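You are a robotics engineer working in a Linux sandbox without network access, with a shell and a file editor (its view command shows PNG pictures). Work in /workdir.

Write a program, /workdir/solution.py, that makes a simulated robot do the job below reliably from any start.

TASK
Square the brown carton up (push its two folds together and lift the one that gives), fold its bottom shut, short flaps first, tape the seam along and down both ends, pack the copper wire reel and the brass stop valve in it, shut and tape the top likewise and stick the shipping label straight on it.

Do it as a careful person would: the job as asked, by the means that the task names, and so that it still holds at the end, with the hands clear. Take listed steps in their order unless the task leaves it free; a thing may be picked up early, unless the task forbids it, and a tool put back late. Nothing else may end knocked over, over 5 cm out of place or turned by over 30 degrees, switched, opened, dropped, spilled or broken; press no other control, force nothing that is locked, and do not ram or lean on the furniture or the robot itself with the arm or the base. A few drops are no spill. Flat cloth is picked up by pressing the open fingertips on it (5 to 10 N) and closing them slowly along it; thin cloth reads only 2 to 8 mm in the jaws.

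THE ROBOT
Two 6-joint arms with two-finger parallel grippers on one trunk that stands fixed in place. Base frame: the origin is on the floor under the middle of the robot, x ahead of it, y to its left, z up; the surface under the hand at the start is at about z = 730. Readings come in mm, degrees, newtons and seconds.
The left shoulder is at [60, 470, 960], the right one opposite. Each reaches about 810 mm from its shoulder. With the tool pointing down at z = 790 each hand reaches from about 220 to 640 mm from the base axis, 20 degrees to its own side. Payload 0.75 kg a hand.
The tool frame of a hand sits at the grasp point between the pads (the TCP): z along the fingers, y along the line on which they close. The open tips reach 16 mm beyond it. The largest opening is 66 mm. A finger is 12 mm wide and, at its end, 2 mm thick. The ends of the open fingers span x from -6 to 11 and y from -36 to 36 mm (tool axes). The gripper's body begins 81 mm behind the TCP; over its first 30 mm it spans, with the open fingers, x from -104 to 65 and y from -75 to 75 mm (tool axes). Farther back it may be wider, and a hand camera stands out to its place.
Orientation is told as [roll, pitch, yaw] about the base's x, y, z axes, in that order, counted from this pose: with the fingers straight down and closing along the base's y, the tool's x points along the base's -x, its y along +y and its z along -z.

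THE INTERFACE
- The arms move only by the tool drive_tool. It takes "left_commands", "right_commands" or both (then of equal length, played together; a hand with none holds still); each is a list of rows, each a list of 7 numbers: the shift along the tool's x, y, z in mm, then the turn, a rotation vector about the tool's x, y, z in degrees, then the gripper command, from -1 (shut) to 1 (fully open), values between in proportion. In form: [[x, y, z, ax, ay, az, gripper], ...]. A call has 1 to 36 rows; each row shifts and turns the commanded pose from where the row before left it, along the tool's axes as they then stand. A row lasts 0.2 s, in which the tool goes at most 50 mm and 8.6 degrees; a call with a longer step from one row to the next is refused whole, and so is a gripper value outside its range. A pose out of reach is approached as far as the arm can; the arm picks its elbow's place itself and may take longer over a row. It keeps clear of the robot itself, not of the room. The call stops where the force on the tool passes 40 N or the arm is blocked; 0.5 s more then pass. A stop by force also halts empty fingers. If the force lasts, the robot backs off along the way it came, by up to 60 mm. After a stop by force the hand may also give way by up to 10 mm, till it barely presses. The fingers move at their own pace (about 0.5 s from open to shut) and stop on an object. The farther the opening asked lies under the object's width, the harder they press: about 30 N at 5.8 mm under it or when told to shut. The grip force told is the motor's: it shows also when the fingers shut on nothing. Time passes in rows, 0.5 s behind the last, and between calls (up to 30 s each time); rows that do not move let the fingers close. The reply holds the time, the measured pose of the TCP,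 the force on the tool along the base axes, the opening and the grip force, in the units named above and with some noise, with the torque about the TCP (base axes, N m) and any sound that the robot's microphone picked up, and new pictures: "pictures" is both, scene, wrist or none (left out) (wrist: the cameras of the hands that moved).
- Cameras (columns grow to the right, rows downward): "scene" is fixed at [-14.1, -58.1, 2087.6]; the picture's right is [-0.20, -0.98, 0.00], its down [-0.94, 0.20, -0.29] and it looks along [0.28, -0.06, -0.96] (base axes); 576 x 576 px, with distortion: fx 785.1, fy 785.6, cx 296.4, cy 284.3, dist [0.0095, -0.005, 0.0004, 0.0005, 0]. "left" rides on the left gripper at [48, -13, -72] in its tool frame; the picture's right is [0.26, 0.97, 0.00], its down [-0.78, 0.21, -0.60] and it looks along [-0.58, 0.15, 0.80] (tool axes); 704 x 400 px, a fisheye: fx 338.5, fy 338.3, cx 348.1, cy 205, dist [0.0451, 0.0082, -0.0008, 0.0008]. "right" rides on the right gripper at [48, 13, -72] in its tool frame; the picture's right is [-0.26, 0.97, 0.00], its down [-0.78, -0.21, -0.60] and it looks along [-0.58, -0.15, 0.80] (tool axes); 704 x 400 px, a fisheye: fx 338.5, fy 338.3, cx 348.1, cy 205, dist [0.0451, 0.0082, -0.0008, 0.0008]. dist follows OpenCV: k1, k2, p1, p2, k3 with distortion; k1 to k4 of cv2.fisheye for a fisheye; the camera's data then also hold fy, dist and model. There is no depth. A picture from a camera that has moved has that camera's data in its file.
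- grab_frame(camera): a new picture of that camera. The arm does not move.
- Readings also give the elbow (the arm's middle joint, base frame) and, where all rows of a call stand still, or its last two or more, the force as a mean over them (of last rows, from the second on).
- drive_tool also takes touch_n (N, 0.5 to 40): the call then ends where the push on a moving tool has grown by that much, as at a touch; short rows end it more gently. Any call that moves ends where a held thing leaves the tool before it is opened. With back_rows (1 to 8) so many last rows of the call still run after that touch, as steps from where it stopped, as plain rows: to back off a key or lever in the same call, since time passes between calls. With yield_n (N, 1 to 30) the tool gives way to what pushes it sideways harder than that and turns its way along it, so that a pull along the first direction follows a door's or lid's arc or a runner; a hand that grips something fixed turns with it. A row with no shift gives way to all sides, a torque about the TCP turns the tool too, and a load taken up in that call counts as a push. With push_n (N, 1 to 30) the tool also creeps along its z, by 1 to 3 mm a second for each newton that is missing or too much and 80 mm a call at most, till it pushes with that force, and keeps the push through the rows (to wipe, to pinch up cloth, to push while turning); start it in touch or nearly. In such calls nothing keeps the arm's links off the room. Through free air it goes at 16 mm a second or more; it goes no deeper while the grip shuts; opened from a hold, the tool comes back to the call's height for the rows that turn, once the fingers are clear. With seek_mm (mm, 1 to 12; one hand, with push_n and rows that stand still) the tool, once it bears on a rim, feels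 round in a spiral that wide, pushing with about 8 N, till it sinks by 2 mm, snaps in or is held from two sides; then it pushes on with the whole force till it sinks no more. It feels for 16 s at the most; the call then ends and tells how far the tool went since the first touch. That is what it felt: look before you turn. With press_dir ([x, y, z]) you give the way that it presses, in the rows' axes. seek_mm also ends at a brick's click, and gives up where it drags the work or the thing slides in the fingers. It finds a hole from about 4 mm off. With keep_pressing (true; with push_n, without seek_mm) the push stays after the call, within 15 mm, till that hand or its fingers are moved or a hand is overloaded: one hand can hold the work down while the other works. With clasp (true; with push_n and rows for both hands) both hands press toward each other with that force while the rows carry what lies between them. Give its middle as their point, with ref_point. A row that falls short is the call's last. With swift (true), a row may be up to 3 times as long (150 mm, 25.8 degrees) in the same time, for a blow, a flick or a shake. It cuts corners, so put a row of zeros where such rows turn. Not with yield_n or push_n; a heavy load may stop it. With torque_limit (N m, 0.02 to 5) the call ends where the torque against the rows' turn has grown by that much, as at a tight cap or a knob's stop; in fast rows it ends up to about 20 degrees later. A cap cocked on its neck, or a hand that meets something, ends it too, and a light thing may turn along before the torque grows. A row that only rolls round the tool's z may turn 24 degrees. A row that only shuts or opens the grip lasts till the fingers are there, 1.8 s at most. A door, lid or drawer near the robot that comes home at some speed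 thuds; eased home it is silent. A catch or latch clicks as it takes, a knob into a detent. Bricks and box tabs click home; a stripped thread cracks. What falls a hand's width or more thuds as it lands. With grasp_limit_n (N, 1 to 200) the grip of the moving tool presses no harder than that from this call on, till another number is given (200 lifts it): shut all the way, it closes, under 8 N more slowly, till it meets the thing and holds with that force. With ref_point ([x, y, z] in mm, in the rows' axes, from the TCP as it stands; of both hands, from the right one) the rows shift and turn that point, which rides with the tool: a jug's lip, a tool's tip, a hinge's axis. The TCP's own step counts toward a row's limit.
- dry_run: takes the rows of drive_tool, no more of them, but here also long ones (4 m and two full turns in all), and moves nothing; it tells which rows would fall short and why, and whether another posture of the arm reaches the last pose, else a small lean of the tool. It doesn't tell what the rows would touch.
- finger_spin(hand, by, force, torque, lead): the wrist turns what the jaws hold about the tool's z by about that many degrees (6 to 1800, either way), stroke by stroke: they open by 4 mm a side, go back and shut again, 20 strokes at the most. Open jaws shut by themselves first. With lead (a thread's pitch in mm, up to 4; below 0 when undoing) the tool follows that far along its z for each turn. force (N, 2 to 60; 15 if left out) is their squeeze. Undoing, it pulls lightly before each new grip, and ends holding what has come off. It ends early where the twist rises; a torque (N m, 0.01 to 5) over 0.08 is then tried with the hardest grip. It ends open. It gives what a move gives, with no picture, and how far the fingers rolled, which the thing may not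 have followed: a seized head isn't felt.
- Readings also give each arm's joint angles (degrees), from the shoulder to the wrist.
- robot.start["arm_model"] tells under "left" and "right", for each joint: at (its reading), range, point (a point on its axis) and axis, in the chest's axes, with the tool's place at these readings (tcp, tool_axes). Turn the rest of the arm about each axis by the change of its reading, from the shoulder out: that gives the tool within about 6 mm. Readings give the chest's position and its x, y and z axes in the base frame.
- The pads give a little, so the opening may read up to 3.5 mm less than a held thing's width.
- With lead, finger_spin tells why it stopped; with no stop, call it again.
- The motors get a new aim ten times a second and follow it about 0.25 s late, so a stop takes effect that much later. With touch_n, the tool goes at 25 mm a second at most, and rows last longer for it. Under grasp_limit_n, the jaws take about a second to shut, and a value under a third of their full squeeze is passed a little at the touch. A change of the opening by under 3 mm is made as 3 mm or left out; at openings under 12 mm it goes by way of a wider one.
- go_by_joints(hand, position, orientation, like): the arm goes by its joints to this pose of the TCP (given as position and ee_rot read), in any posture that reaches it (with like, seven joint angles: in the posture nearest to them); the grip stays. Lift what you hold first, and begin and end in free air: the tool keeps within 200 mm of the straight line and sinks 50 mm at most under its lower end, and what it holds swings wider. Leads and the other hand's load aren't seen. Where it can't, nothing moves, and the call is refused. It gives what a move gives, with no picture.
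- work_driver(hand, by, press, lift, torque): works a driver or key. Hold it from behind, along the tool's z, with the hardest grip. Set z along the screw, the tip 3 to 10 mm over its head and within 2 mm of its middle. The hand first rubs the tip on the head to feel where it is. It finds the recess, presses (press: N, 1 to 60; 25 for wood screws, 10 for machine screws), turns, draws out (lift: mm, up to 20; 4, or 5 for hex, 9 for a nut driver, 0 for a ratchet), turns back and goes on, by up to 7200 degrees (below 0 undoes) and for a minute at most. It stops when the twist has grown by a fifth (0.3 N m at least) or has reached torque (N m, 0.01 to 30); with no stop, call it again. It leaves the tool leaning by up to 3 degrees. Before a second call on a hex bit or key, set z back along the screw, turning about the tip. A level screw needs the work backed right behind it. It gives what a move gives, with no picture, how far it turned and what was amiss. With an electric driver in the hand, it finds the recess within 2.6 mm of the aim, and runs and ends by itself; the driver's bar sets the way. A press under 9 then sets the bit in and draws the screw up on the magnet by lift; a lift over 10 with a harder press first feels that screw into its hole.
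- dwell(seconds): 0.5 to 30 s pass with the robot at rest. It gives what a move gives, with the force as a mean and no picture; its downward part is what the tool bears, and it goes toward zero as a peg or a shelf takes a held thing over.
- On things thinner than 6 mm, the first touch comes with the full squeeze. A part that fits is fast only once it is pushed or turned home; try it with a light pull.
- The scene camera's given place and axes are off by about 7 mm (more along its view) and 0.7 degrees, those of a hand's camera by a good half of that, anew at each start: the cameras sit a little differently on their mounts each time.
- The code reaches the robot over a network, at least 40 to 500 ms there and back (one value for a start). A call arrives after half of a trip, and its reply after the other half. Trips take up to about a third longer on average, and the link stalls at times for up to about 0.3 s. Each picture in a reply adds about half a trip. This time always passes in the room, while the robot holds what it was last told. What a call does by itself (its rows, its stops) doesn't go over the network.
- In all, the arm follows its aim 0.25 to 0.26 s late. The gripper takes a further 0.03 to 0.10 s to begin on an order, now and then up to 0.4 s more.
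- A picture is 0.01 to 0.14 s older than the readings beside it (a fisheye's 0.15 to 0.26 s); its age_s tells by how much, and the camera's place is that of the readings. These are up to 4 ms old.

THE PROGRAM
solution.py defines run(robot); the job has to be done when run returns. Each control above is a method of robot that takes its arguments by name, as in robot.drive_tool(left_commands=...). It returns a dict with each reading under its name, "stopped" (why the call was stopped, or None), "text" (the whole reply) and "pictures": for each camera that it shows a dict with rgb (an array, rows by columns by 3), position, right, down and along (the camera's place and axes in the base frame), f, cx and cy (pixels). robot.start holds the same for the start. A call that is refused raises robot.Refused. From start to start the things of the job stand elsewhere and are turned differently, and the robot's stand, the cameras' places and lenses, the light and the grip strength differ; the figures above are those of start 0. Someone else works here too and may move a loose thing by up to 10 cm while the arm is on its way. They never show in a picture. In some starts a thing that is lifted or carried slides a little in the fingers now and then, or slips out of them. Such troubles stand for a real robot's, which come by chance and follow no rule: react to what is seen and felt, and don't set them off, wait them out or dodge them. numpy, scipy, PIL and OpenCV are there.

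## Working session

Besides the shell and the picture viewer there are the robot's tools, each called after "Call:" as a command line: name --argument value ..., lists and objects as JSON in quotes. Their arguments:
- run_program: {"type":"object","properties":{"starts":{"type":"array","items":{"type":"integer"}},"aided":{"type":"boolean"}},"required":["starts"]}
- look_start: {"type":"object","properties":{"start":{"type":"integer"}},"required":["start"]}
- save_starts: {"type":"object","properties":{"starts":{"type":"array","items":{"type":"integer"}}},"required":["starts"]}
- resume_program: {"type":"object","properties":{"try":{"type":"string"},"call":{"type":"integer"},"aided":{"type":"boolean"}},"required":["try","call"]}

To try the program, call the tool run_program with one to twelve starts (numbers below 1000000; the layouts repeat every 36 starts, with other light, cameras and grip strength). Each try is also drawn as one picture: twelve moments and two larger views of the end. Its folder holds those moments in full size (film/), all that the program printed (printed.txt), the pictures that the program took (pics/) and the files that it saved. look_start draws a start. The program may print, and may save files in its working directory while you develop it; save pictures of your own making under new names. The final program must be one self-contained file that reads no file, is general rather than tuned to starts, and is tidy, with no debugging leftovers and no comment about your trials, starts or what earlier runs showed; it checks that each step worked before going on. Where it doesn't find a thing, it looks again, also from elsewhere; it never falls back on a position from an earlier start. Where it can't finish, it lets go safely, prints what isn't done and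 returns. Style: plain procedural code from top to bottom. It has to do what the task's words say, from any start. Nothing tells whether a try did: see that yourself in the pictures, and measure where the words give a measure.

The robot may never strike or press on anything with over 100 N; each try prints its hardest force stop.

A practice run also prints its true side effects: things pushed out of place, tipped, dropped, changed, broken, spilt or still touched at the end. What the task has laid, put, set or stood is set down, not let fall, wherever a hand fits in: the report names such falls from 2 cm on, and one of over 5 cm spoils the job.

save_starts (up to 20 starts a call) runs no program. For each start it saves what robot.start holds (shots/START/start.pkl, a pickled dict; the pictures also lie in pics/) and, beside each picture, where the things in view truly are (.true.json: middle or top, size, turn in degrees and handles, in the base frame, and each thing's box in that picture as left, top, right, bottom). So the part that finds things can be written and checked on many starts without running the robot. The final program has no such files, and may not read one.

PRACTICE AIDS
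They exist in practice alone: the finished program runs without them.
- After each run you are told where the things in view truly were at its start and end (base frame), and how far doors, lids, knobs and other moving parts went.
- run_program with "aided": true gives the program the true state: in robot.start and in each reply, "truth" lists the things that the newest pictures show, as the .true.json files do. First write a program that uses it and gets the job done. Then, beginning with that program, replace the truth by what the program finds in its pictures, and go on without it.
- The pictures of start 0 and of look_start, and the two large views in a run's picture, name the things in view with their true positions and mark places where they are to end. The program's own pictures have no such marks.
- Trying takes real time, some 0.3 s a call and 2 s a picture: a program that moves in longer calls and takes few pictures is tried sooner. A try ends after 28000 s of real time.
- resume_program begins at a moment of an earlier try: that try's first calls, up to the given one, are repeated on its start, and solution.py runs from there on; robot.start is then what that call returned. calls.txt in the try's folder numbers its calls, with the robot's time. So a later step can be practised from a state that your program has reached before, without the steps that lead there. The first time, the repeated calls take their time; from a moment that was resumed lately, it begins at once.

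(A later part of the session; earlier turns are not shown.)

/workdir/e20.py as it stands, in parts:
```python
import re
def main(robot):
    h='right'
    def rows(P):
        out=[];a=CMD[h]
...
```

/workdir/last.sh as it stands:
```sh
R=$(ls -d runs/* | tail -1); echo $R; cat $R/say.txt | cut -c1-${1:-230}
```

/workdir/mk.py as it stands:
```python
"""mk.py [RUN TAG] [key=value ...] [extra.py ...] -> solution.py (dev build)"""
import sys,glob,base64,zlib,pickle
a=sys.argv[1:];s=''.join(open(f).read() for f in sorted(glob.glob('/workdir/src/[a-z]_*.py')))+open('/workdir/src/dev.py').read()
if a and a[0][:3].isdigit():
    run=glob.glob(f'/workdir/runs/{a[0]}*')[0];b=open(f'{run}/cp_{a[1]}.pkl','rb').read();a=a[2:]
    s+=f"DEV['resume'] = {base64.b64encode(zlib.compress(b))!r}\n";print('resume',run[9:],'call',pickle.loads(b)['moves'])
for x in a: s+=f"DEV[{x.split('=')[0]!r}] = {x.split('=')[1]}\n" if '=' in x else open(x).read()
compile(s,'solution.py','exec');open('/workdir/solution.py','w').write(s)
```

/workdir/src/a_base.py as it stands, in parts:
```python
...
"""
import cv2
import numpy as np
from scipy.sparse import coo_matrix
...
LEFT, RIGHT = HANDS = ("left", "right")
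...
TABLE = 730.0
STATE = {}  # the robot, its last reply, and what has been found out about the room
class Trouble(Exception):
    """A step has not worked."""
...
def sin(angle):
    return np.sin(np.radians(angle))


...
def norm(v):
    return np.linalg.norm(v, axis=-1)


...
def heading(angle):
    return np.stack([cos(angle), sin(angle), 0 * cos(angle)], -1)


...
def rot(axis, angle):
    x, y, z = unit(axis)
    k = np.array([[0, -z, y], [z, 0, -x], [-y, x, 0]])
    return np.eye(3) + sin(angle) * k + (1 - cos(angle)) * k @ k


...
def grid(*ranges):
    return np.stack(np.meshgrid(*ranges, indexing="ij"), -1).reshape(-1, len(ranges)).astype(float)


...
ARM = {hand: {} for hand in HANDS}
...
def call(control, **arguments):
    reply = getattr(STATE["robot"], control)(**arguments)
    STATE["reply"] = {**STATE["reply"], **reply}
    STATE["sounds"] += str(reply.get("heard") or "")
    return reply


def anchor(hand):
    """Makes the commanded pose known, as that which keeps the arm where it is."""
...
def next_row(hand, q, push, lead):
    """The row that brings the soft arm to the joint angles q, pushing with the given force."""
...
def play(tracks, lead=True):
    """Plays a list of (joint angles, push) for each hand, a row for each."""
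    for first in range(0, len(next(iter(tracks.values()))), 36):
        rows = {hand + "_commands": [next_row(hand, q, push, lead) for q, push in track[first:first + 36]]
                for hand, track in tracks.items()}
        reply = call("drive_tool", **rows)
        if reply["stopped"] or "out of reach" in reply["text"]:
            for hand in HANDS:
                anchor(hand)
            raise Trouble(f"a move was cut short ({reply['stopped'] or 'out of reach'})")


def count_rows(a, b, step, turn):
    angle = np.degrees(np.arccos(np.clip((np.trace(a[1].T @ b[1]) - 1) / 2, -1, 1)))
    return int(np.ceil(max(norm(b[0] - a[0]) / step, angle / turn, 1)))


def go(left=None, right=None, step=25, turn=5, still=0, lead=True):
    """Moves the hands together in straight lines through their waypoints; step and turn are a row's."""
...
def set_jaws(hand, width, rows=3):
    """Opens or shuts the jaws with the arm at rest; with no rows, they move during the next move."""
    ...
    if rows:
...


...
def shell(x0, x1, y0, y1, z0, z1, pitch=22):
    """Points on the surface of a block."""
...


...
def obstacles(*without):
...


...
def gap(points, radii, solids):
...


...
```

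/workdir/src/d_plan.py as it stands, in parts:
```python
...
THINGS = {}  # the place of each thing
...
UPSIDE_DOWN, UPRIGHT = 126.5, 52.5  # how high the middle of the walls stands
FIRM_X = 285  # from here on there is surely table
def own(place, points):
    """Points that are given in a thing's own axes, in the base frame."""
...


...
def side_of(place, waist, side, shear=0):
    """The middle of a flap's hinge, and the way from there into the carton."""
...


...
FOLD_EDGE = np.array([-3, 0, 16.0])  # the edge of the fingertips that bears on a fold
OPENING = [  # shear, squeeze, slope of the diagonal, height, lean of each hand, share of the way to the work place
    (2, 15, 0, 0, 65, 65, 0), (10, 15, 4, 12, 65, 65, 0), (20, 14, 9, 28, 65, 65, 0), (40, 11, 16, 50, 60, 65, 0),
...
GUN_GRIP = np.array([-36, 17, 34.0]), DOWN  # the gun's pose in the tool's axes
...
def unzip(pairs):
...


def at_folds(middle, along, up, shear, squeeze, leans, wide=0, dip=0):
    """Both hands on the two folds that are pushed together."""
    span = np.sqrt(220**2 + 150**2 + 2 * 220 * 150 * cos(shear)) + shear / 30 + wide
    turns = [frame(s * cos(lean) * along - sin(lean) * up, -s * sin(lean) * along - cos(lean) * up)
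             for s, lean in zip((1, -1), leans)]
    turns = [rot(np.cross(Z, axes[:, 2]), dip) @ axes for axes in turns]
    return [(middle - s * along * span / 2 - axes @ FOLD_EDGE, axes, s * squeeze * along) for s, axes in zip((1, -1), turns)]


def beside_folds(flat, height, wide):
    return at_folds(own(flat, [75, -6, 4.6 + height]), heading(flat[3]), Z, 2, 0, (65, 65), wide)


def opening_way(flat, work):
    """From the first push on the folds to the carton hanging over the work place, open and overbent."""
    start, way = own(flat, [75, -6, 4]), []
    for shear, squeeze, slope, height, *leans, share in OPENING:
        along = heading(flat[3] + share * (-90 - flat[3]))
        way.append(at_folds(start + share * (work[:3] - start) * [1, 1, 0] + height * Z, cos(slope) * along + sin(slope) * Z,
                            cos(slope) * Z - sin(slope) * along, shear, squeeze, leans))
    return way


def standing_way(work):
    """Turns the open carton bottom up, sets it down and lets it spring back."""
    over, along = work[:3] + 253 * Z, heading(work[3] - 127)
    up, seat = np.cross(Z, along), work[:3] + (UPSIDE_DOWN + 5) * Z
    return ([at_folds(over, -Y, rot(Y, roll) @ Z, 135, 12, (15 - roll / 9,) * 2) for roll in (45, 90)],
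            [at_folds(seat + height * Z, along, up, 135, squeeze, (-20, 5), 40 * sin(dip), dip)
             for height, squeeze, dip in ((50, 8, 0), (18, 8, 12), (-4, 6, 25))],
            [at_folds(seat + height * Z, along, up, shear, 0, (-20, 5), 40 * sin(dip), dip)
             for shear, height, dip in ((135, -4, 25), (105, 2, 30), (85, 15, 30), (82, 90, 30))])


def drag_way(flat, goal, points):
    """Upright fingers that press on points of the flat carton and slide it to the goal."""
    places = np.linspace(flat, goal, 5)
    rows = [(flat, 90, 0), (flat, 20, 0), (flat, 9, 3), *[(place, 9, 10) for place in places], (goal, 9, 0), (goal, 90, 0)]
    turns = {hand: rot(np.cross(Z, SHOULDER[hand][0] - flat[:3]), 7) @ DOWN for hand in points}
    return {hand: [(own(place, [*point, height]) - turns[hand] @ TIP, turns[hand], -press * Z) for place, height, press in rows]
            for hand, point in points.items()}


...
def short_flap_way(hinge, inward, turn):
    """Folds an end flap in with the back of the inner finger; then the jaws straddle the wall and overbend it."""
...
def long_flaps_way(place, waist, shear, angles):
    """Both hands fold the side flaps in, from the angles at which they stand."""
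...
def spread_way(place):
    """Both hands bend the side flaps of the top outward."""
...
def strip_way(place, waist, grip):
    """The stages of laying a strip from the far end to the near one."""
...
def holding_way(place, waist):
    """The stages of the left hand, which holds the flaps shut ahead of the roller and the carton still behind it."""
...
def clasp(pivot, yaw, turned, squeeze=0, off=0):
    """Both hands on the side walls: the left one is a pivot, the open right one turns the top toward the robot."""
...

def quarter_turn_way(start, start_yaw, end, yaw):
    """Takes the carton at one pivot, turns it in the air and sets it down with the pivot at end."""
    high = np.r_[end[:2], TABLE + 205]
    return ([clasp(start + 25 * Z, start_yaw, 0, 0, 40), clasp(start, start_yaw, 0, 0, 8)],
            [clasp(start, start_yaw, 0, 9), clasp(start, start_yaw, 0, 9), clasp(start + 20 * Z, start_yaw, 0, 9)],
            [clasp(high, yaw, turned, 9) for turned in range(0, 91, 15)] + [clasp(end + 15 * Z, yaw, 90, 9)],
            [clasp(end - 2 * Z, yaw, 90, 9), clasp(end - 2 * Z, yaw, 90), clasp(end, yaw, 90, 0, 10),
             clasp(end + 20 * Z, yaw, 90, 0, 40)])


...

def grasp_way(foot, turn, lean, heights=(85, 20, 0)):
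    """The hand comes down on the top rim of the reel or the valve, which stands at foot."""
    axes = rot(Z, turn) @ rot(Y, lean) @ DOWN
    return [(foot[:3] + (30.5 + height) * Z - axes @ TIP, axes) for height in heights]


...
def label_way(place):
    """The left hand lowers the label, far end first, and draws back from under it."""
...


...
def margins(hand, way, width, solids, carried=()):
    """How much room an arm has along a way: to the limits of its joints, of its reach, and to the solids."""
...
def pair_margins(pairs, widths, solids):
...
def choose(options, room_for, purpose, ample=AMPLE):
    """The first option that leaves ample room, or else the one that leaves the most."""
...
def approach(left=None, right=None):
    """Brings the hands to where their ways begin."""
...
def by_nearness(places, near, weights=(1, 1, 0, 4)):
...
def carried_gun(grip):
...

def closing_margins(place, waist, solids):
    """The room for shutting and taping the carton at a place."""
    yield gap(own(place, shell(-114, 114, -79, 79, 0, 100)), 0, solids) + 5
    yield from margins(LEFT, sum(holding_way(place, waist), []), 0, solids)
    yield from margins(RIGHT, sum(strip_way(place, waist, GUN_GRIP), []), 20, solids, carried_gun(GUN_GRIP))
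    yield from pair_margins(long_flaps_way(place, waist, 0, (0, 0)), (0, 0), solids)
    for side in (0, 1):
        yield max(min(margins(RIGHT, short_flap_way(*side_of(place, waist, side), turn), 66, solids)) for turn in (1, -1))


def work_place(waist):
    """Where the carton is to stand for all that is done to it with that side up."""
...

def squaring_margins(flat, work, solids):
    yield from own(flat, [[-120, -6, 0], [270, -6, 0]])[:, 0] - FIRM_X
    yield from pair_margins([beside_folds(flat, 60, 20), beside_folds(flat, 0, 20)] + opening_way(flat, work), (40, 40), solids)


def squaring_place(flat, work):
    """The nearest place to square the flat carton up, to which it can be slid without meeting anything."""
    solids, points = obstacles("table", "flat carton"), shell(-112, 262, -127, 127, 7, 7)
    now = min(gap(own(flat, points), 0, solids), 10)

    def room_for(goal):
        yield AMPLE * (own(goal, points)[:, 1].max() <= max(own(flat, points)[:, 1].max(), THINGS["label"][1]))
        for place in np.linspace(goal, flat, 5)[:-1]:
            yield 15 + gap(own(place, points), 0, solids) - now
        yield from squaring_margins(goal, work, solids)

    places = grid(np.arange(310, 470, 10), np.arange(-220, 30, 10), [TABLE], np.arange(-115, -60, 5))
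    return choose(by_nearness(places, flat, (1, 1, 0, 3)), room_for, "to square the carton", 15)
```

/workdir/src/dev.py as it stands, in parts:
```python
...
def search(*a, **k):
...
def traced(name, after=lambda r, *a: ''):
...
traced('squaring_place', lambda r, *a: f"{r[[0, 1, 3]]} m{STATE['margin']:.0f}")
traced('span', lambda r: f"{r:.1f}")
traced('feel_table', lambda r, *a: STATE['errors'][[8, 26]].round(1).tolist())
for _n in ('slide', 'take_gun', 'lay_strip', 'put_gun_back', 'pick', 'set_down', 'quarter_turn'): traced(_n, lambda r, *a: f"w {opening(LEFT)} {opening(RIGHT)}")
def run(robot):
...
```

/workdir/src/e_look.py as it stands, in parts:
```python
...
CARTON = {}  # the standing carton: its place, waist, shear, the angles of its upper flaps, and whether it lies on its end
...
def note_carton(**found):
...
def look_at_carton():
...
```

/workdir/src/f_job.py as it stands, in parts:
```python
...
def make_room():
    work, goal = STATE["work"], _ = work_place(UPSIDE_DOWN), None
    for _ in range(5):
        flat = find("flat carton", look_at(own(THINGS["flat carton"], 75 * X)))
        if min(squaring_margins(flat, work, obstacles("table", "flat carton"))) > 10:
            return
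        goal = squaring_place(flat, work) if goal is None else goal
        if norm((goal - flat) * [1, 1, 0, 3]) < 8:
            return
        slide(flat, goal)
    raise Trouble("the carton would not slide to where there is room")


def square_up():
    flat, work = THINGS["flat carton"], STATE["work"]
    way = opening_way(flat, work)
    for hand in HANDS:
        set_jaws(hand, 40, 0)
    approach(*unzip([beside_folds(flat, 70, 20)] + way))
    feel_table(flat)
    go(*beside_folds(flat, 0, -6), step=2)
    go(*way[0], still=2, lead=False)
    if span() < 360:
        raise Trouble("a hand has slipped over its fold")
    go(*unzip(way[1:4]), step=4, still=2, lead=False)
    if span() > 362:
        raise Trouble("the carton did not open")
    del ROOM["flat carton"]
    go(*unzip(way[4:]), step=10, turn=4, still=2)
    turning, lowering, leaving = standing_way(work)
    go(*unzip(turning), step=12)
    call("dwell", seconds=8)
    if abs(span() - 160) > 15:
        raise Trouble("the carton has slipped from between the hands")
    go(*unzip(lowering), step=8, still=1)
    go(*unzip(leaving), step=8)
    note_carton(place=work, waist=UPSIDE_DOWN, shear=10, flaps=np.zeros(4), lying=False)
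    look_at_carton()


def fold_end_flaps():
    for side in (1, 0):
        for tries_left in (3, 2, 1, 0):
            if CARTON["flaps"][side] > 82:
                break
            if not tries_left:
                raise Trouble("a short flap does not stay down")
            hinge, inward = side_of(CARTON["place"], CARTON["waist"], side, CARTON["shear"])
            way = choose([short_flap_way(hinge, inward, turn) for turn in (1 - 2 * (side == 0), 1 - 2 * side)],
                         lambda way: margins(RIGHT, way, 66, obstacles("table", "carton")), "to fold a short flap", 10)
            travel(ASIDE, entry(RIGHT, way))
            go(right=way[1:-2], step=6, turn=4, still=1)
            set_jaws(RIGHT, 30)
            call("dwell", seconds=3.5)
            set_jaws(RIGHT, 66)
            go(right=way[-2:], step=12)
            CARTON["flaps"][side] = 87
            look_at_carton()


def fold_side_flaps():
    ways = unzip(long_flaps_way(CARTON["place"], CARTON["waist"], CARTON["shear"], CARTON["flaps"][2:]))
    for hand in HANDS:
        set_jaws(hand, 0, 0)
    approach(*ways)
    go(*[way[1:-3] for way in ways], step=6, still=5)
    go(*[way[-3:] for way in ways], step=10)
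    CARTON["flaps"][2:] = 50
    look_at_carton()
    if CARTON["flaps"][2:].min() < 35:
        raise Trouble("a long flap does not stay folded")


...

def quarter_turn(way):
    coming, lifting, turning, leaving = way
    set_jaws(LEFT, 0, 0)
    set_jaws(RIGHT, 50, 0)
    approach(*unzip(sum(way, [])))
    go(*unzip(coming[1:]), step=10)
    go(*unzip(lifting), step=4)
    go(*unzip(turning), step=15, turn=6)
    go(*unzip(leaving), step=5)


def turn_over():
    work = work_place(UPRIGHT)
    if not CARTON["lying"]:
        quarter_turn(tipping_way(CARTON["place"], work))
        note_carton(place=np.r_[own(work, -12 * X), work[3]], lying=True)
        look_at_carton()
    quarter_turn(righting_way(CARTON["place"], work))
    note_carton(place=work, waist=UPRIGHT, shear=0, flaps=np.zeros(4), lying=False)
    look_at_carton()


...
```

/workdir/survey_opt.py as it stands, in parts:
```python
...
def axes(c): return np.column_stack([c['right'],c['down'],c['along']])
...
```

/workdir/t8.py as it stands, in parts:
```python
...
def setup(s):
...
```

```bash
cd /workdir; export OMP_NUM_THREADS=1 OPENBLAS_NUM_THREADS=1; python3 - <<'E'
p='src/d_plan.py';s=open(p).read()
s=s.replace("def at_folds(middle, along, up, shear, squeeze, leans, wide=0, dip=0):","def at_folds(middle, along, up, shear, squeeze, leans, wide=0):")
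s=s.replace("    turns = [rot(np.cross(Z, axes[:, 2]), dip) @ axes for axes in turns]\n","")
s=s.replace("own(flat, [75, -6, 4.6 + height])","own(flat, [75, -OFF_MIDDLE, 4.6 + height])").replace("own(flat, [75, -6, 4]), []","own(flat, [75, -OFF_MIDDLE, 4]), []")
s=s.replace("[[-120, -6, 0], [270, -6, 0]]","[[-120, -OFF_MIDDLE, 0], [270, -OFF_MIDDLE, 0]]")
s=s.replace("OPENING = [","OFF_MIDDLE = 14  # the folds are held this much toward the bottom flaps\nOPENING = [")
a=s.index("    up, seat = np.cross(Z, along)");b=s.index("def drag_way")
s=s[:a]+'''    up, seat = np.cross(Z, along), work[:3] + (UPSIDE_DOWN + OFF_MIDDLE) * Z
    return ([at_folds(over, -Y, rot(Y, roll) @ Z, 135, 12, (15 - roll / 9,) * 2) for roll in (45, 90)],
            [at_folds(seat + height * Z, along, up, 135, 8, (-20, 5)) for height in (50, 15, -3)],
            [at_folds(seat + height * Z, along, up, shear, 0, (-20, 5))
             for shear, height in ((135, -2), (105, 0), (85, 12), (82, 90))])


'''+s[b:]
open(p,'w').write(s)
p='src/a_base.py';s=open(p).read()
a=s.index("    for first in range(0, len(next(iter");b=s.index("def count_rows")
s=s[:a]+'''    while any(tracks.values()):
        rows = {hand + "_commands": [next_row(hand, q, push, lead) for q, push in track[:36]]
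                for hand, track in tracks.items()}
        reply, played = call("drive_tool", **rows), 36
        cause = reply["stopped"] or "out of reach" * ("out of reach" in reply["text"])
        if cause:
            for hand in HANDS:
                anchor(hand)
            if "left the tool" not in cause or any(ARM[hand]["carried"] for hand in tracks):
                raise Trouble(f"a move was cut short ({cause})")
            played = int(re.search(r"\\d+", cause)[0])
        tracks = {hand: track[played:] for hand, track in tracks.items()}


'''+s[b:]
s=s.replace("import cv2\n","import re\n\nimport cv2\n")
open(p,'w').write(s)
E
cat > t10.py <<'E'
exec(open('t8.py').read().split('if __name__')[0])
for s in map(int,sys.argv[1:]):
    setup(s);t0=time.time()
    try: W=work_place(UPSIDE_DOWN);print(s,W[[0,1,3]],f"m{STATE['margin']:.0f} {time.time()-t0:.0f}s",flush=True)
    except Trouble: print(s,'none',flush=True)
E
(python3 t10.py 0 1 4 6 11 12 14 > /tmp/a.txt &  python3 t10.py 16 21 23 24 29 34 8 > /tmp/b.txt; wait); cat /tmp/a.txt /tmp/b.txt
```

```text
0 [ 400. -200.   10.] m2 8s
1 [400. -95.   0.] m25 1s
4 [ 400. -200.   10.] m5 14s
6 [ 400. -200.   10.] m5 13s
11 [ 415. -170.   10.] m22 12s
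12 [400. -65.  -5.] m12 12s
14 [ 415. -170.   10.] m22 11s
16 [ 400. -200.   10.] m1 13s
21 none
23 none
24 [ 400. -200.   10.] m2 15s
29 [ 400. -140.   10.] m23 8s
34 [ 400. -185.   10.] m9 10s
8 [ 400. -185.   10.] m14 14s
```

```bash
cd /workdir; export OMP_NUM_THREADS=1 OPENBLAS_NUM_THREADS=1; for s in 0 4 6 16 21 23 24 34 8 12; do echo "-- $s"; python3 - <<E
exec(open('t8.py').read().split('if __name__')[0])
setup($s);np.set_printoptions(precision=0);print({k:v[[0,1,3]] for k,v in THINGS.items()})
E
for y in -110 -160; do python3 t9.py $s 400 $y 0 | grep stand | cut -c1-70| tr '\n' '|'; echo; done; done | sed 's/array//g'
```

```text
-- 0
{'flat carton': ([ 443., -163.,  -92.]), 'gun': ([ 463., -548.,    3.]), 'reel': ([310., 127.,  87.]), 'valve': ([411.,   3.,  95.]), 'label': ([ 545.,   59., -120.])}
stand     l reach 48 slack 22 gap -8 label @6 [ 28.  34.  58.  95.  61|stand     r reach 230 slack 60 gap 18 beam @6|
stand     l reach 22 slack -7 gap -10 label @6 [ 32.  39.  44.  95.  5|stand     r reach 236 slack 52 gap 18 beam @6|
-- 4
{'flat carton': ([ 420., -130.,  -90.]), 'gun': ([ 444., -508.,    5.]), 'reel': ([ 314.,  155., -109.]), 'valve': ([ 384.,   50., -174.]), 'label': ([515., 105., -90.])}
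stand     l reach 48 slack 22 gap -12 label @4 [ 28.  34.  58.  95.  6|stand     r reach 230 slack 60 gap 18 beam @6|
stand     l reach 22 slack -7 gap -2 label @6 [ 32.  39.  44.  95.  56|stand     r reach 236 slack 52 gap 18 beam @6|
-- 6
{'flat carton': ([ 420., -130.,  -90.]), 'gun': ([ 440., -515.,    3.]), 'reel': ([ 311.,  153., -101.]), 'valve': ([ 399.,   22., -178.]), 'label': ([515., 105., -90.])}
stand     l reach 48 slack 22 gap -12 label @4 [ 28.  34.  58.  95.  6|stand     r reach 230 slack 60 gap 18 beam @6|
stand     l reach 22 slack -7 gap -2 label @6 [ 32.  39.  44.  95.  56|stand     r reach 236 slack 52 gap 18 beam @6|
-- 16
{'flat carton': ([ 456., -146.,  -78.]), 'gun': ([ 448., -501.,   12.]), 'reel': ([377.,  70., 142.]), 'valve': ([282.,  25., 178.]), 'label': ([510.,  87., -62.])}
stand     l reach 48 slack 22 gap -13 label @4 [ 28.  34.  58.  95.  6|stand     r reach 230 slack 60 gap 18 beam @6|
stand     l reach 22 slack -7 gap -10 label @6 [ 32.  39.  44.  95.  5|stand     r reach 236 slack 52 gap 18 beam @6|
-- 21
{'flat carton': ([ 491., -135.,  -99.]), 'gun': ([ 432., -531.,  -14.]), 'reel': ([ 377.,  134., -106.]), 'valve': ([ 312.,  -28., -116.]), 'label': ([481.,  70., -77.])}
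stand     l reach 48 slack 22 gap -13 label @4 [ 28.  34.  58.  95.  6|stand     r reach 230 slack 60 gap 18 beam @6|
stand     l reach 22 slack -7 gap -11 label @4 [ 32.  39.  44.  95.  5|stand     r reach 236 slack 52 gap 18 beam @6|
-- 23
{'flat carton': ([ 340., -155.,  -75.]), 'gun': ([ 410., -508.,    4.]), 'reel': ([ 310.,   20., -138.]), 'valve': ([511., 145.,   7.]), 'label': ([474.,  40., -96.])}
stand     l reach 48 slack 22 gap -13 label @4 [ 28.  34.  58.  95.  6|stand     r reach 230 slack 60 gap 18 beam @6|
stand     l reach 22 slack -7 gap -13 label @4 [ 32.  39.  44.  95.  5|stand     r reach 236 slack 52 gap 18 beam @6|
-- 24
{'flat carton': ([ 335., -224.,  -94.]), 'gun': ([ 483., -553.,    7.]), 'reel': ([287.,  64., -85.]), 'valve': ([366., 101., 122.]), 'label': ([ 489.,   98., -120.])}
stand     l reach 48 slack 22 gap -13 label @4 [ 28.  34.  58.  95.  6|stand     r reach 230 slack 60 gap 18 beam @6|
stand     l reach 22 slack -7 gap -10 label @6 [ 32.  39.  44.  95.  5|stand     r reach 236 slack 52 gap 18 beam @6|
-- 34
{'flat carton': ([ 393., -162.,  -59.]), 'gun': ([ 424., -491.,   -5.]), 'reel': ([307.,  87., 170.]), 'valve': ([536.,   9.,  -6.]), 'label': ([ 444.,  139., -106.])}
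stand     l reach 48 slack 22 gap -10 label @6 [ 28.  34.  58.  95.  6|stand     r reach 230 slack 60 gap 18 beam @6|
stand     l reach 22 slack -7 gap 2 label @7 [ 32.  39.  44.  95.  56.|stand     r reach 236 slack 52 gap 18 beam @6|
-- 8
{'flat carton': ([ 493., -123., -104.]), 'gun': ([ 516., -480.,   -5.]), 'reel': ([417.,  96.,  -7.]), 'valve': ([327.,  80., -10.]), 'label': ([544., 120., -95.])}
stand     l reach 48 slack 22 gap -10 label @6 [ 28.  34.  58.  95.  6|stand     r reach 230 slack 60 gap 18 beam @6|
stand     l reach 22 slack -7 gap 2 label @7 [ 32.  39.  44.  95.  56.|stand     r reach 236 slack 52 gap 18 beam @6|
-- 12
{'flat carton': ([352., -12., -73.]), 'gun': ([ 437., -321.,   -3.]), 'reel': ([316., 343., -80.]), 'valve': ([ 311.,  241., -148.]), 'label': ([ 479.,  286., -121.])}
stand     l reach 48 slack 22 gap 27 label @6 [ 28.  34.  58.  95.  61|stand     r reach 230 slack 60 gap 18 beam @6|
stand     l reach 22 slack -7 gap 26 arm bases @4 [ 32.  39.  44.  95.|stand     r reach 236 slack 52 gap 15 gun @4|
```

```bash
cd /workdir; export OMP_NUM_THREADS=1 OPENBLAS_NUM_THREADS=1; python3 - <<'E'
p='src/d_plan.py';s=open(p).read()
s=s.replace("def at_folds(middle, along, up, shear, squeeze, leans, wide=0):","def at_folds(middle, along, up, shear, squeeze, leans, wide=0, dip=0):")
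s=s.replace('''    return [(middle - s * along * span / 2 - axes @ FOLD_EDGE, axes, s * squeeze * along) for s, axes in zip((1, -1), turns)]''',
'''    turns[0] = rot(np.cross(Z, turns[0][:, 2]), dip) @ turns[0]
    return [(middle - s * along * span / 2 - axes @ FOLD_EDGE - off * along, axes, s * squeeze * along)
            for s, axes, off in zip((1, -1), turns, (20 * sin(dip), 0))]''')
s=s.replace("OFF_MIDDLE = 14","OFF_MIDDLE = 16")
s=s.replace("135, 8, (-20, 5)) for height in (50, 15, -3)],","135, 8, (-20, 5), 0, dip) for height, dip in ((50, 0), (15, 9), (1, 9))],")
s=s.replace('''shear, 0, (-20, 5))
             for shear, height in ((135, -2), (105, 0), (85, 12), (82, 90))])''','''shear, 0, (-20, 5), 0, dip)
             for shear, height, dip in ((135, 1, 9), (105, 1, 9), (88, 10, 15), (85, 90, 20))])''')
open(p,'w').write(s)
E
python3 mk.py 056 2 stop=4 x2.py; (python3 t10.py 0 4 16 34 > /tmp/a.txt &  python3 t10.py 21 23 24 12 > /tmp/b.txt; wait); cat /tmp/a.txt /tmp/b.txt
```

```text
resume runs/056_start1 call 44
0 [ 400. -170.   10.] m8 8s
4 [ 400. -185.    5.] m13 11s
16 [ 400. -185.   10.] m8 10s
34 [ 400. -185.   10.] m18 7s
21 [ 400. -185.    5.] m8 6s
23 [ 400. -185.   10.] m6 6s
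24 [ 400. -185.   10.] m10 9s
12 [400. -80.  -5.] m18 10s
```

Call:
resume_program --try "runs/056_start1" --call 44 --aided true

```text
start 1: the program ran to its end; ended at 229 s after 80 calls; force stops 0; side effects: none; picture: runs/060_start1/film.png
truly, at the start (base frame, mm): brown carton middle [470.0, 20.0, 732.0], turned -90.0 degrees; copper wire reel middle [317.0, 237.0, 749.0], turned 128.0 degrees; brown carton inside top [425.0, 20.0, 808.0], turned -90.0 degrees; brass stop valve middle [433.0, 316.0, 750.0], turned -51.0 degrees; shipping label middle [565.0, 255.0, 805.0], turned -90.0 degrees; brown carton front bottom flap middle [381.0, 20.0, 732.0], turned to 0.0 degrees (shut 90.0, open 0.0); brown carton left bottom flap middle [385.0, 55.0, 738.0], turned to 0.0 degrees (shut 90.0, open 0.0); brown carton back bottom flap middle [381.0, -130.0, 741.0], turned to 0.0 degrees (shut 90.0, open 0.0); brown carton left wall middle [470.0, 55.0, 738.0], turned to 2.0 degrees (shut 90.0, open 0.0); brown carton back wall middle [470.0, -130.0, 741.0], turned to 178.0 degrees (shut 90.0, open 0.0); terminal block middle [407.0, 433.0, 748.0], turned -90.0 degrees; terminal cover middle [531.0, 436.0, 751.0], turned -90.0 degrees; brown carton left top flap middle [555.0, 55.0, 738.0], turned to 0.0 degrees (shut 90.0, open 0.0); brown carton front top flap middle [559.0, 20.0, 732.0], turned to 0.0 degrees (shut 90.0, open 0.0); shaft cap middle [469.0, 475.0, 746.0], turned -90.0 degrees; label feeder middle [591.0, 255.0, 767.0], turned -90.0 degrees
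truly, at the end (base frame, mm): brown carton middle [385.0, -26.0, 856.0], turned -160.0 degrees; copper wire reel middle [317.0, 237.0, 749.0], turned 128.0 degrees; brown carton inside top [411.0, -98.0, 901.0], turned -160.0 degrees; brass stop valve middle [433.0, 316.0, 750.0], turned -51.0 degrees; shipping label middle [565.0, 255.0, 805.0], turned -90.0 degrees; brown carton front bottom flap middle [395.0, -53.0, 932.0], turned to 49.0 degrees (shut 90.0, open 0.0); brown carton back bottom flap middle [427.0, -143.0, 932.0], turned to 49.0 degrees (shut 90.0, open 0.0); brown carton right bottom flap middle [341.0, -122.0, 905.0], turned to 87.0 degrees (shut 90.0, open 0.0); brown carton left bottom flap middle [481.0, -74.0, 905.0], turned to 87.8 degrees (shut 90.0, open 0.0); brown carton right wall middle [306.0, -135.0, 856.0], turned to 90.2 degrees (shut 90.0, open 0.0); brown carton back wall middle [437.0, -170.0, 856.0], turned to 89.8 degrees (shut 90.0, open 0.0); brown carton left wall middle [516.0, -61.0, 856.0], turned to 90.2 degrees (shut 90.0, open 0.0); brown carton front top flap middle [385.0, -27.0, 768.0], turned to 1.6 degrees (shut 90.0, open 0.0); brown carton right top flap middle [306.0, -135.0, 772.0], turned to 0.1 degrees (shut 90.0, open 0.0); brown carton back top flap middle [437.0, -170.0, 768.0], turned to 0.5 degrees (shut 90.0, open 0.0); brown carton left top flap middle [516.0, -61.0, 772.0], turned to 0.0 degrees (shut 90.0, open 0.0)
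truly, parts that move: brown carton front bottom flap turns from 90 (shut) to 0 (open) degrees: 0 at the start, -1.5 to 90.7 on the way, 49 at the end; brown carton left bottom flap turns from 90 (shut) to 0 (open) degrees: 0 at the start, 0 to 148.5 on the way, 87.8 at the end; brown carton back bottom flap turns from 90 (shut) to 0 (open) degrees: 0 at the start, 0 to 90.7 on the way, 49 at the end; brown carton left wall turns from 90 (shut) to 0 (open) degrees: 2 at the start, 2 to 135 on the way, 90.2 at the end; brown carton back wall turns from 90 (shut) to 0 (open) degrees: 178 at the start, 45 to 178 on the way, 89.8 at the end; brown carton left top flap turns from 90 (shut) to 0 (open) degrees: 0 at the start, 0 to 0 on the way, 0 at the end; brown carton front top flap turns from 90 (shut) to 0 (open) degrees: 0 at the start, 0 to 1.6 on the way, 1.6 at the end; brown carton back top flap turns from 90 (shut) to 0 (open) degrees: 0 at the start, 0 to 0.7 on the way, 0.5 at the end
```

```bash
cd /workdir; ./last.sh 220 | tail -n +5
```

```text
  #52 th 8 tilt 1 A [444. 119. 742.] span 368/369 | l-fold [  1. -11.  -4.] dev [5. 4. 5.] | r-fold [  1. -10.  -0.] dev [ 4.  1. -7.]
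  #54 th 22 tilt 1 A [443. 118. 741.] span 363/365 | l-fold [  2. -11.  -3.] dev [4. 4. 4.] | r-fold [-0. -7. -1.] dev [ 2.  4. -5.]
  #56 th 44 tilt 2 A [444. 108. 746.] span 343/345 | l-fold [  3. -10.  -4.] dev [4. 6. 6.] | r-fold [ 1. -7. -1.] dev [-2.  5.  1.]
  #58 th 70 tilt 2 A [434.  84. 745.] span 308/309 | l-fold [ 2. -9. -4.] dev [ 9. -1.  3.] | r-fold [ 1. -7. -2.] dev [-7. -3.  6.]
  #60 th 84 tilt 16 A [430.  78. 800.] span 281/283 | l-fold [  3. -11.  -3.] dev [11. -7. -0.] | r-fold [ 1. -9. -0.] dev [-8. -6.  4.]
  #62 th 93 tilt 35 A [421.  58. 885.] span 261/262 | l-fold [  3. -12.  -1.] dev [10. -9.  0.] | r-fold [ 1. -9.  1.] dev [-9. -6.  2.]
  #64 th 112 tilt 40 A [408.  15. 920.] span 217/216 | l-fold [  1. -10.   0.] dev [ 9. -9.  1.] | r-fold [ 2. -8.  1.] dev [-9. -5.  3.]
  #66 th 135 tilt 44 A [411. -30. 951.] span 160/158 | l-fold [  0. -12.   0.] dev [-0. -1.  2.] | r-fold [ 2. -7.  2.] dev [-0.  2.  2.]
  #68 th 135 tilt 40 A [410. -29. 958.] span 160/158 | l-fold [  1. -11.   1.] dev [-1. -1. -5.] | r-fold [ 2. -7.  1.] dev [-1.  2.  4.]
  #70 th 135 tilt 43 A [410. -30. 977.] span 161/158 | l-fold [  0. -12.   0.] dev [ 0. -2. -2.] | r-fold [ 3. -8.  2.] dev [1. 1. 1.]
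  #72 th 135 tilt 58 A [406. -30. 976.] span 162/159 | l-fold [ 1. -8.  7.] dev [ 1. -2.  0.] | r-fold [ 4. -3.  6.] dev [3. 4. 1.]
  #74 th 135 tilt 90 A [403. -29. 975.] span 162/158 | l-fold [ 0. -0. 11.] dev [-1.  2.  3.] | r-fold [4. 2. 5.] dev [ 1. -0. -2.]
  #76 th 135 tilt 91 A [402. -29. 973.] span 162/158 | l-fold [ 0.  0. 11.] dev [-1.  2.  1.] | r-fold [4. 2. 5.] dev [ 1. -1. -3.]
  #78 th 135 tilt 90 A [451. -44. 913.] span 163/159 | l-fold [ 1.  0. 12.] dev [-3.  1.  2.] | r-fold [4. 3. 5.] dev [ 0. -1. -2.]
  #80 th 135 tilt 90 A [454. -46. 879.] span 167/159 | l-fold [-3. -3. 11.] dev [-4.  2.  3.] | r-fold [5. 3. 5.] dev [-0. -1. -2.]
  #82 th 135 tilt 90 A [455. -46. 866.] span 166/159 | l-fold [-2. -3. 11.] dev [-4.  3.  4.] | r-fold [4. 4. 5.] dev [-1. -3. -1.]
  #84 th 135 tilt 91 A [454. -44. 862.] span 167/161 | l-fold [-2. -1. 13.] dev [-4.  2.  2.] | r-fold [4. 3. 9.] dev [-0. -1. -1.]
  #86 th 101 tilt 90 A [490. -17. 856.] span 238/243 | l-fold [ 10. -15.  18.] dev [1. 1. 0.] | r-fold [ 4. -0. 18.] dev [ 1. -2.  1.]
  #88 th 100 tilt 90 A [492. -16. 856.] span 279/247 | l-fold [-10. -17.  26.] dev [ 0.  0. -1.] | r-fold [21.  2. 28.] dev [ 1. -1.  2.]
  #90 th 100 tilt 90 A [492. -16. 856.] span 288/247 | l-fold [-15. -17. 105.] dev [-0.  1. -1.] | r-fold [ 24.   2. 107.] dev [ 1. -1.  1.]
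   expected [400.0, -110.0] yaw 0.0 sh 10 fl [0. 0. 0. 0.] 
   true     [409.0, -109.5] yaw 12.0 sh 9 fl [0. 0. 0. 0.] z126
== 3 call 94 t146.6
   #97 t161.5 stopped in row 2 (right hand): the held thing left the tool; the commanded pose is now the measured one  
   expected [409.0, -109.5] yaw 12.0 sh 9 fl [ 0. 87.  0.  0.] 
   true     [402.5, -99.0] yaw 19.0 sh 2 fl [ 0. 86. -1.  0.] z126
   expected [402.5, -99.0] yaw 19.0 sh 2 fl [87. 86. -1.  0.] 
   true     [411.5, -98.0] yaw 19.0 sh 1 fl [88. 85. -1.  0.] z126
   expected [411.5, -98.0] yaw 19.0 sh 1 fl [88. 85. 50. 50.] 
   true     [411.0, -98.0] yaw 20.0 sh -0 fl [88. 87. 49. 49.] z126
== 4 call 124 t228.4
```

```bash
cd /workdir; export OMP_NUM_THREADS=1 OPENBLAS_NUM_THREADS=1; python3 - <<'E'
p='src/d_plan.py';s=open(p).read()
a=s.index("def standing_way(work):");b=s.index("def drag_way")
s=s[:a]+'''def standing_way(place):
    """Turns the open carton bottom up, sets it down and lets it spring back."""
    over, along = place[:3] + 253 * Z, heading(place[3] - 141)
    up, seat = np.cross(Z, along), place[:3] + (UPSIDE_DOWN + OFF_MIDDLE) * Z
    return ([at_folds(over, -Y, rot(Y, roll) @ Z, 135, 12, (15 - roll / 9,) * 2) for roll in (45, 90)],
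            [at_folds(seat + height * Z, along, up, 135, 10, (-8, 8), 0, dip) for height, dip in ((50, 0), (15, 9), (1, 9))],
            [at_folds(seat + height * Z, along, up, shear, 0, (-8, 8), 0, dip)
             for shear, height, dip in ((135, 1, 9), (105, 1, 9), (88, 10, 15), (85, 90, 20))])


'''+s[b:]
a=s.index("def quarter_turn_way(");b=s.index("def grasp_way")
s=s[:a]+'''def carrying_way(start, end, turn):
    """Takes the carton at one pivot, turns it by 0 or 90 degrees and sets it down; start and end are the pivot's places."""
    def at(pivot, height, *state):
        return clasp(pivot[:3] + height * Z, pivot[3], *state)

    first = 90 - turn
    carrying = ([at(end, TABLE + 205 - end[2], turned, 9) for turned in range(0, 91, 15)] if turn else
                [at(pivot, 20, 90, 9) for pivot in np.linspace(start, end, 4)])
    return ([at(start, 25, first, 0, 40), at(start, 0, first, 0, 8)],
            [at(start, height, first, 9) for height in (0, 0, 20)], carrying + [at(end, 15, 90, 9)],
            [at(end, -2, 90, 9), at(end, -2, 90), at(end, 0, 90, 0, 10), at(end, 20, 90, 0, 40)])


def shifted(place, point):
    return np.r_[own(place, point), place[3]]


def shifting_way(place, work, waist):
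    return carrying_way(shifted(place, (waist + 30) * Z), shifted(work, (waist + 30) * Z), 0)


def tipping_way(place, work):
    """From bottom up to lying on the near end, a little short of the work place."""
    return carrying_way(shifted(place, (UPSIDE_DOWN + 18) * Z), shifted(work, [-30, 0, 114]), 90)


def righting_way(place, work):
    """From lying on the near end to upright at the work place."""
    return carrying_way(shifted(place, [37, 0, 164]), shifted(work, [-50, 0, UPRIGHT + 37]), 90)


'''+s[b:]
a=s.index("def closing_margins(");b=s.index("def squaring_margins")
s=s[:a]+'''def end_flap_margins(place, waist, solids):
    for side in (0, 1):
        yield max(min(margins(RIGHT, short_flap_way(*side_of(place, waist, side), turn), 66, solids)) for turn in (1, -1))


def work_margins(place, waist):
    """The room for all that is done to the carton at a place, with that side up."""
    solids = obstacles("table", "beam", "flat carton", "carton")
    yield gap(own(place, shell(-114, 114, -79, 79, 0, 100)), 0, solids) + 5
    yield from margins(LEFT, sum(holding_way(place, waist), []), 0, solids)
    yield from margins(RIGHT, sum(strip_way(place, waist, GUN_GRIP), []), 20, solids, carried_gun(GUN_GRIP))
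    yield from pair_margins(long_flaps_way(place, waist, 0, (0, 0)), (0, 0), solids)
    if waist == UPSIDE_DOWN:
        yield from pair_margins(sum(tipping_way(place, place), []), (0, 50), solids)
    else:
        yield from end_flap_margins(place, waist, solids)
        yield from pair_margins(sum(righting_way(shifted(place, -12 * X), place), []), (0, 50), solids)
        yield from pair_margins(spread_way(place), (0, 0), solids)
        yield from margins(LEFT, label_way(place), 10, solids)


def work_place(waist):
    places = grid(np.arange(FIRM_X + 115, 470, 15), np.arange(-200, -30, 15), [TABLE], [-5, 0, 5, 10])
    return choose(by_nearness(places, [415, -110, TABLE, 0]), lambda place: work_margins(place, waist), "for the carton")


def standing_place(work):
    """Where the carton is first stood up and has its end flaps folded."""
    solids = obstacles("table", "flat carton", "carton")

    def room_for(place):
        yield gap(own(place, shell(-150, 150, -85, 85, 0, 100)), 0, solids) + 5
        yield from pair_margins(sum(standing_way(place), []), (40, 40), solids)
        place = place + [0, 0, 0, 6]
        yield from end_flap_margins(place, UPSIDE_DOWN, solids)
        yield from pair_margins(sum(shifting_way(place, work, UPSIDE_DOWN), []), (0, 50), solids)

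    places = grid(np.arange(FIRM_X + 95, 450, 15), np.arange(-230, -30, 15), [TABLE], [15, 20, 25, 30])
    return choose(by_nearness(places, [400, -120, TABLE, 25]), room_for, "to stand the carton up", 18)


'''+s[b:]
open(p,'w').write(s)
E
cat > t10.py <<'E'
exec(open('t8.py').read().split('if __name__')[0])
for s in map(int,sys.argv[1:]):
    setup(s);t0=time.time();o=f'{s:2}'
    try:
        W=work_place(UPSIDE_DOWN);o+=f" W{W[[0,1,3]]} m{STATE['margin']:.0f} {time.time()-t0:.0f}s"
        S=standing_place(W);o+=f" S{S[[0,1,3]]} m{STATE['margin']:.0f} {time.time()-t0:.0f}s"
    except Trouble: o+=' none'
    print(o,flush=True)
E
(python3 t10.py 0 1 4 16 34 11 > /tmp/a.txt &  python3 t10.py 21 23 24 12 8 29 > /tmp/b.txt; wait); cat /tmp/a.txt /tmp/b.txt
```

```text
 0 W[ 415. -140.    0.] m25 1s S[ 380. -200.   30.] m18 3s
 1 W[ 415. -110.    0.] m25 0s S[ 395. -125.   25.] m18 0s
 4 W[ 415. -110.    0.] m25 0s S[ 395. -200.   30.] m18 2s
16 W[ 415. -110.    0.] m25 0s S[ 380. -230.   30.] m18 2s
34 W[ 415. -125.    5.] m25 1s S[ 380. -185.   25.] m18 2s
11 W[ 415. -110.    0.] m25 0s S[ 395. -155.   25.] m18 1s
21 W[ 400. -155.   10.] m25 1s S[ 380. -230.   30.] m13 3s
23 W[ 400. -125.    0.] m25 0s S[ 380. -230.   30.] m8 2s
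24 W[ 415. -110.    0.] m25 0s S[ 380. -215.   30.] m18 3s
12 W[415. -35.   0.] m25 8s S[ 395. -125.   25.] m18 8s
 8 W[ 415. -110.    0.] m25 0s S[ 380. -155.   30.] m18 2s
29 W[ 415. -110.    0.] m25 0s S[ 395. -125.   25.] m18 0s
```

```bash
cd /workdir; export OMP_NUM_THREADS=1 OPENBLAS_NUM_THREADS=1; python3 - <<'E'
p='src/d_plan.py';s=open(p).read()
s=s.replace('''    yield gap(own(place, shell(-114, 114, -79, 79, 0, 100)), 0, solids) + 5
    yield from margins(LEFT, sum(holding''','''    yield from (place[0] - FIRM_X - 90, gap(own(place, shell(-114, 114, -79, 79, 0, 100)), 0, solids) + 5)
    yield from margins(LEFT, sum(holding''')
s=s.replace('''def opening_way(flat, work):
    """From the first push on the folds to the carton hanging over the work place, open and overbent."""''','''def opening_way(flat, stand):
    """From the first push on the folds to the carton hanging over the place where it is to stand, open and overbent."""''').replace("share * (work[:3] - start)","share * (stand[:3] - start)").replace("share of the way to the work place","share of the way to where it is to stand")
s=s.replace("def squaring_margins(flat, work, solids)","def squaring_margins(flat, stand, solids)").replace("opening_way(flat, work), (40","opening_way(flat, stand), (40").replace("def squaring_place(flat, work)","def squaring_place(flat, stand)").replace("squaring_margins(goal, work, solids)","squaring_margins(goal, stand, solids)")
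open(p,'w').write(s)
p='src/f_job.py';s=open(p).read()
s=s.replace('''    work, goal = STATE["work"], _ = work_place(UPSIDE_DOWN), None
''','''    stand, goal = standing_place(work_place(UPSIDE_DOWN)), None
    STATE["stand"] = stand
''').replace("squaring_margins(flat, work,","squaring_margins(flat, stand,").replace("squaring_place(flat, work)","squaring_place(flat, stand)")
s=s.replace('''    flat, work = THINGS["flat carton"], STATE["work"]
    way = opening_way(flat, work)''','''    flat, stand = THINGS["flat carton"], STATE["stand"]
    way = opening_way(flat, stand)''').replace("standing_way(work)","standing_way(stand)").replace("note_carton(place=work, waist=UPSIDE_DOWN, shear=10","note_carton(place=stand, waist=UPSIDE_DOWN, shear=10")
a=s.index("def quarter_turn(way):");b=s.index("def turn_over")
s=s[:a]+s[b:]
s=s.replace("quarter_turn(","carry(").replace("np.r_[own(work, -12 * X), work[3]]","shifted(work, -12 * X)")
s=s.replace('''def fold_side_flaps():''','''def carry(way):
    coming, lifting, carrying, leaving = way
    set_jaws(LEFT, 0, 0)
    set_jaws(RIGHT, 50, 0)
    approach(*unzip(sum(way, [])))
    go(*unzip(coming[1:]), step=10)
    go(*unzip(lifting), step=4)
    go(*unzip(carrying), step=15, turn=6)
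    go(*unzip(leaving), step=5)


def shift_carton():
    """Brings the carton to where there is room to work on it, unless it is there."""
    waist = CARTON["waist"]
    for _ in range(3):
        if min(work_margins(CARTON["place"], waist)) > 14:
            return
        work = work_place(waist)
        if norm((CARTON["place"] - work) * [1, 1, 0, 3]) < 12:
            return
        carry(shifting_way(CARTON["place"], work, waist))
        note_carton(place=work)
        look_at_carton()
    raise Trouble("the carton does not stay where there is room")


def fold_side_flaps():''').replace('''    fold_end_flaps()
    fold_side_flaps()''','''    fold_end_flaps()
    shift_carton()
    fold_side_flaps()''')
open(p,'w').write(s)
p='src/dev.py';s=open(p).read()
s=s.replace("'quarter_turn'","'carry'").replace("traced('span'","traced('standing_place', lambda r, *a: f\"{r[[0, 1, 3]]} m{STATE['margin']:.0f}\")\ntraced('span'")
open(p,'w').write(s)
E
python3 mk.py 056 1 stop=5
```

```text
resume runs/056_start1 call 33
```

Call:
resume_program --try "runs/056_start1" --call 33 --aided true

```text
start 1: the program ran to its end; ended at 348 s after 100 calls; force stops 0; side effects: none; picture: runs/061_start1/film.png
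truly, at the start (base frame, mm): brown carton middle [470.0, 20.0, 732.0], turned -90.0 degrees; copper wire reel middle [317.0, 237.0, 749.0], turned 128.0 degrees; brown carton inside top [425.0, 20.0, 808.0], turned -90.0 degrees; brass stop valve middle [433.0, 316.0, 750.0], turned -51.0 degrees; shipping label middle [565.0, 255.0, 805.0], turned -90.0 degrees; brown carton front bottom flap middle [381.0, 20.0, 732.0], turned to 0.0 degrees (shut 90.0, open 0.0); brown carton left bottom flap middle [385.0, 55.0, 738.0], turned to 0.0 degrees (shut 90.0, open 0.0); brown carton back bottom flap middle [381.0, -130.0, 741.0], turned to 0.0 degrees (shut 90.0, open 0.0); brown carton left wall middle [470.0, 55.0, 738.0], turned to 2.0 degrees (shut 90.0, open 0.0); brown carton back wall middle [470.0, -130.0, 741.0], turned to 178.0 degrees (shut 90.0, open 0.0); terminal block middle [407.0, 433.0, 748.0], turned -90.0 degrees; terminal cover middle [531.0, 436.0, 751.0], turned -90.0 degrees; brown carton left top flap middle [555.0, 55.0, 738.0], turned to 0.0 degrees (shut 90.0, open 0.0); brown carton front top flap middle [559.0, 20.0, 732.0], turned to 0.0 degrees (shut 90.0, open 0.0); shaft cap middle [469.0, 475.0, 746.0], turned -90.0 degrees; label feeder middle [591.0, 255.0, 767.0], turned -90.0 degrees
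truly, at the end (base frame, mm): brown carton middle [415.0, -25.0, 856.0], turned 180.0 degrees; copper wire reel middle [317.0, 237.0, 749.0], turned 128.0 degrees; brown carton inside top [415.0, -102.0, 901.0], turned 180.0 degrees; brass stop valve middle [433.0, 316.0, 750.0], turned -51.0 degrees; shipping label middle [565.0, 255.0, 805.0], turned -90.0 degrees; brown carton front bottom flap middle [415.0, -63.0, 907.0], turned to 90.3 degrees (shut 90.0, open 0.0); brown carton back bottom flap middle [415.0, -141.0, 907.0], turned to 90.3 degrees (shut 90.0, open 0.0); brown carton right bottom flap middle [341.0, -101.0, 903.0], turned to 90.0 degrees (shut 90.0, open 0.0); brown carton back wall middle [414.0, -179.0, 856.0], turned to 90.0 degrees (shut 90.0, open 0.0); brown carton left bottom flap middle [489.0, -103.0, 903.0], turned to 90.1 degrees (shut 90.0, open 0.0); brown carton right wall middle [303.0, -101.0, 856.0], turned to 90.0 degrees (shut 90.0, open 0.0); brown carton left wall middle [527.0, -103.0, 856.0], turned to 90.0 degrees (shut 90.0, open 0.0); brown carton front top flap middle [415.0, -26.0, 768.0], turned to 1.5 degrees (shut 90.0, open 0.0); brown carton back top flap middle [414.0, -178.0, 768.0], turned to 2.0 degrees (shut 90.0, open 0.0); brown carton right top flap middle [303.0, -101.0, 772.0], turned to 0.1 degrees (shut 90.0, open 0.0); red tape gun middle [495.0, -355.0, 759.0], turned 5.0 degrees
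truly, parts that move: brown carton front bottom flap turns from 90 (shut) to 0 (open) degrees: 0 at the start, -1.5 to 90.7 on the way, 90.3 at the end; brown carton left bottom flap turns from 90 (shut) to 0 (open) degrees: 0 at the start, 0 to 147.7 on the way, 90.1 at the end; brown carton back bottom flap turns from 90 (shut) to 0 (open) degrees: 0 at the start, 0 to 90.7 on the way, 90.3 at the end; brown carton left wall turns from 90 (shut) to 0 (open) degrees: 2 at the start, 2 to 135 on the way, 90 at the end; brown carton back wall turns from 90 (shut) to 0 (open) degrees: 178 at the start, 45 to 178 on the way, 90 at the end; brown carton left top flap turns from 90 (shut) to 0 (open) degrees: 0 at the start, 0 to 0 on the way, 0 at the end; brown carton front top flap turns from 90 (shut) to 0 (open) degrees: 0 at the start, -0.2 to 7.5 on the way, 1.5 at the end; brown carton back top flap turns from 90 (shut) to 0 (open) degrees: 0 at the start, -0.4 to 3.9 on the way, 2 at the end
```

```bash
cd /workdir; ./last.sh 220
```

```text
runs/061_start1
== 1 call 33 t58.3
   work_place #33 [ 415. -110.    0.] m25
   standing_place #33 [ 395. -125.   25.] m18
   spot flat carton [471.  19. -90.] err [0.9, -0.7, -0.1] sc 0.61
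   squaring_place #37 [440.  10. -95.] m15
   slide #40 w 0.0 0.0
   spot flat carton [448.  14. -95.] err [1.2, -0.9, -0.6] sc 0.55
   slide #47 w 0.0 0.0
   spot flat carton [446.  14. -95.] err [1.2, -0.9, 0.4] sc 0.53
== 2 call 51 t88.1
   feel_table #54 [-2.8, -1.2]
   span #56 368.4
   span #57 343.8
   span #61 162.6
   expected [395.0, -125.0] yaw 25.0 sh 10 fl [0. 0. 0. 0.] 
   true     [394.5, -125.5] yaw 26.0 sh 9 fl [0. 0. 0. 0.] z126
== 3 call 67 t146.4
   expected [394.5, -125.5] yaw 26.0 sh 9 fl [ 0. 87.  0.  0.] 
   true     [383.5, -118.0] yaw 33.0 sh 2 fl [ 0. 84. -1.  0.] z126
   expected [383.5, -118.0] yaw 33.0 sh 2 fl [87. 84. -1.  0.] 
   true     [392.0, -114.0] yaw 34.0 sh 1 fl [87. 83. -1.  0.] z126
   work_place #87 [ 415. -110.    0.] m25
   carry #92 w 0.0 50.0
   expected [415.0, -110.0] yaw 0.0 sh 1 fl [87. 83. -1.  0.] 
   true     [416.5, -111.0] yaw 0.0 sh 1 fl [87. 83. -1.  0.] z126
   expected [416.5, -111.0] yaw 0.0 sh 1 fl [87. 83. 50. 50.] 
   true     [417.5, -108.0] yaw 0.0 sh 0 fl [87. 87. 49. 49.] z126
== 4 call 103 t247.9
   spot gun [ 494. -357.    5.] err [0.4, 1.4, -0.1] sc 0.69
   take_gun #111 w 66.0 21.7
   #115 t287.9  rip 
   #116 t295.0  rip, rip, rip, rip, rip 
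   #118 t304.0  rip, rip, rip, rip 
   #120 t316.1  rip 
   #121 t318.1  rip 
   #122 t320.4  snap 
   lay_strip #124 w 0.0 22.7
   put_gun_back #129 w 0.0 42.7
   expected [417.5, -108.0] yaw 0.0 sh 0 fl [90. 90. 90. 90.] 
   true     [414.5, -102.0] yaw 0.0 sh -0 fl [90. 90. 90. 90.] z126
== 5 call 133 t347.7
```

```bash
cd /workdir
python3 mk.py 061 5 stop=10
```

```text
resume runs/061_start1 call 133
```

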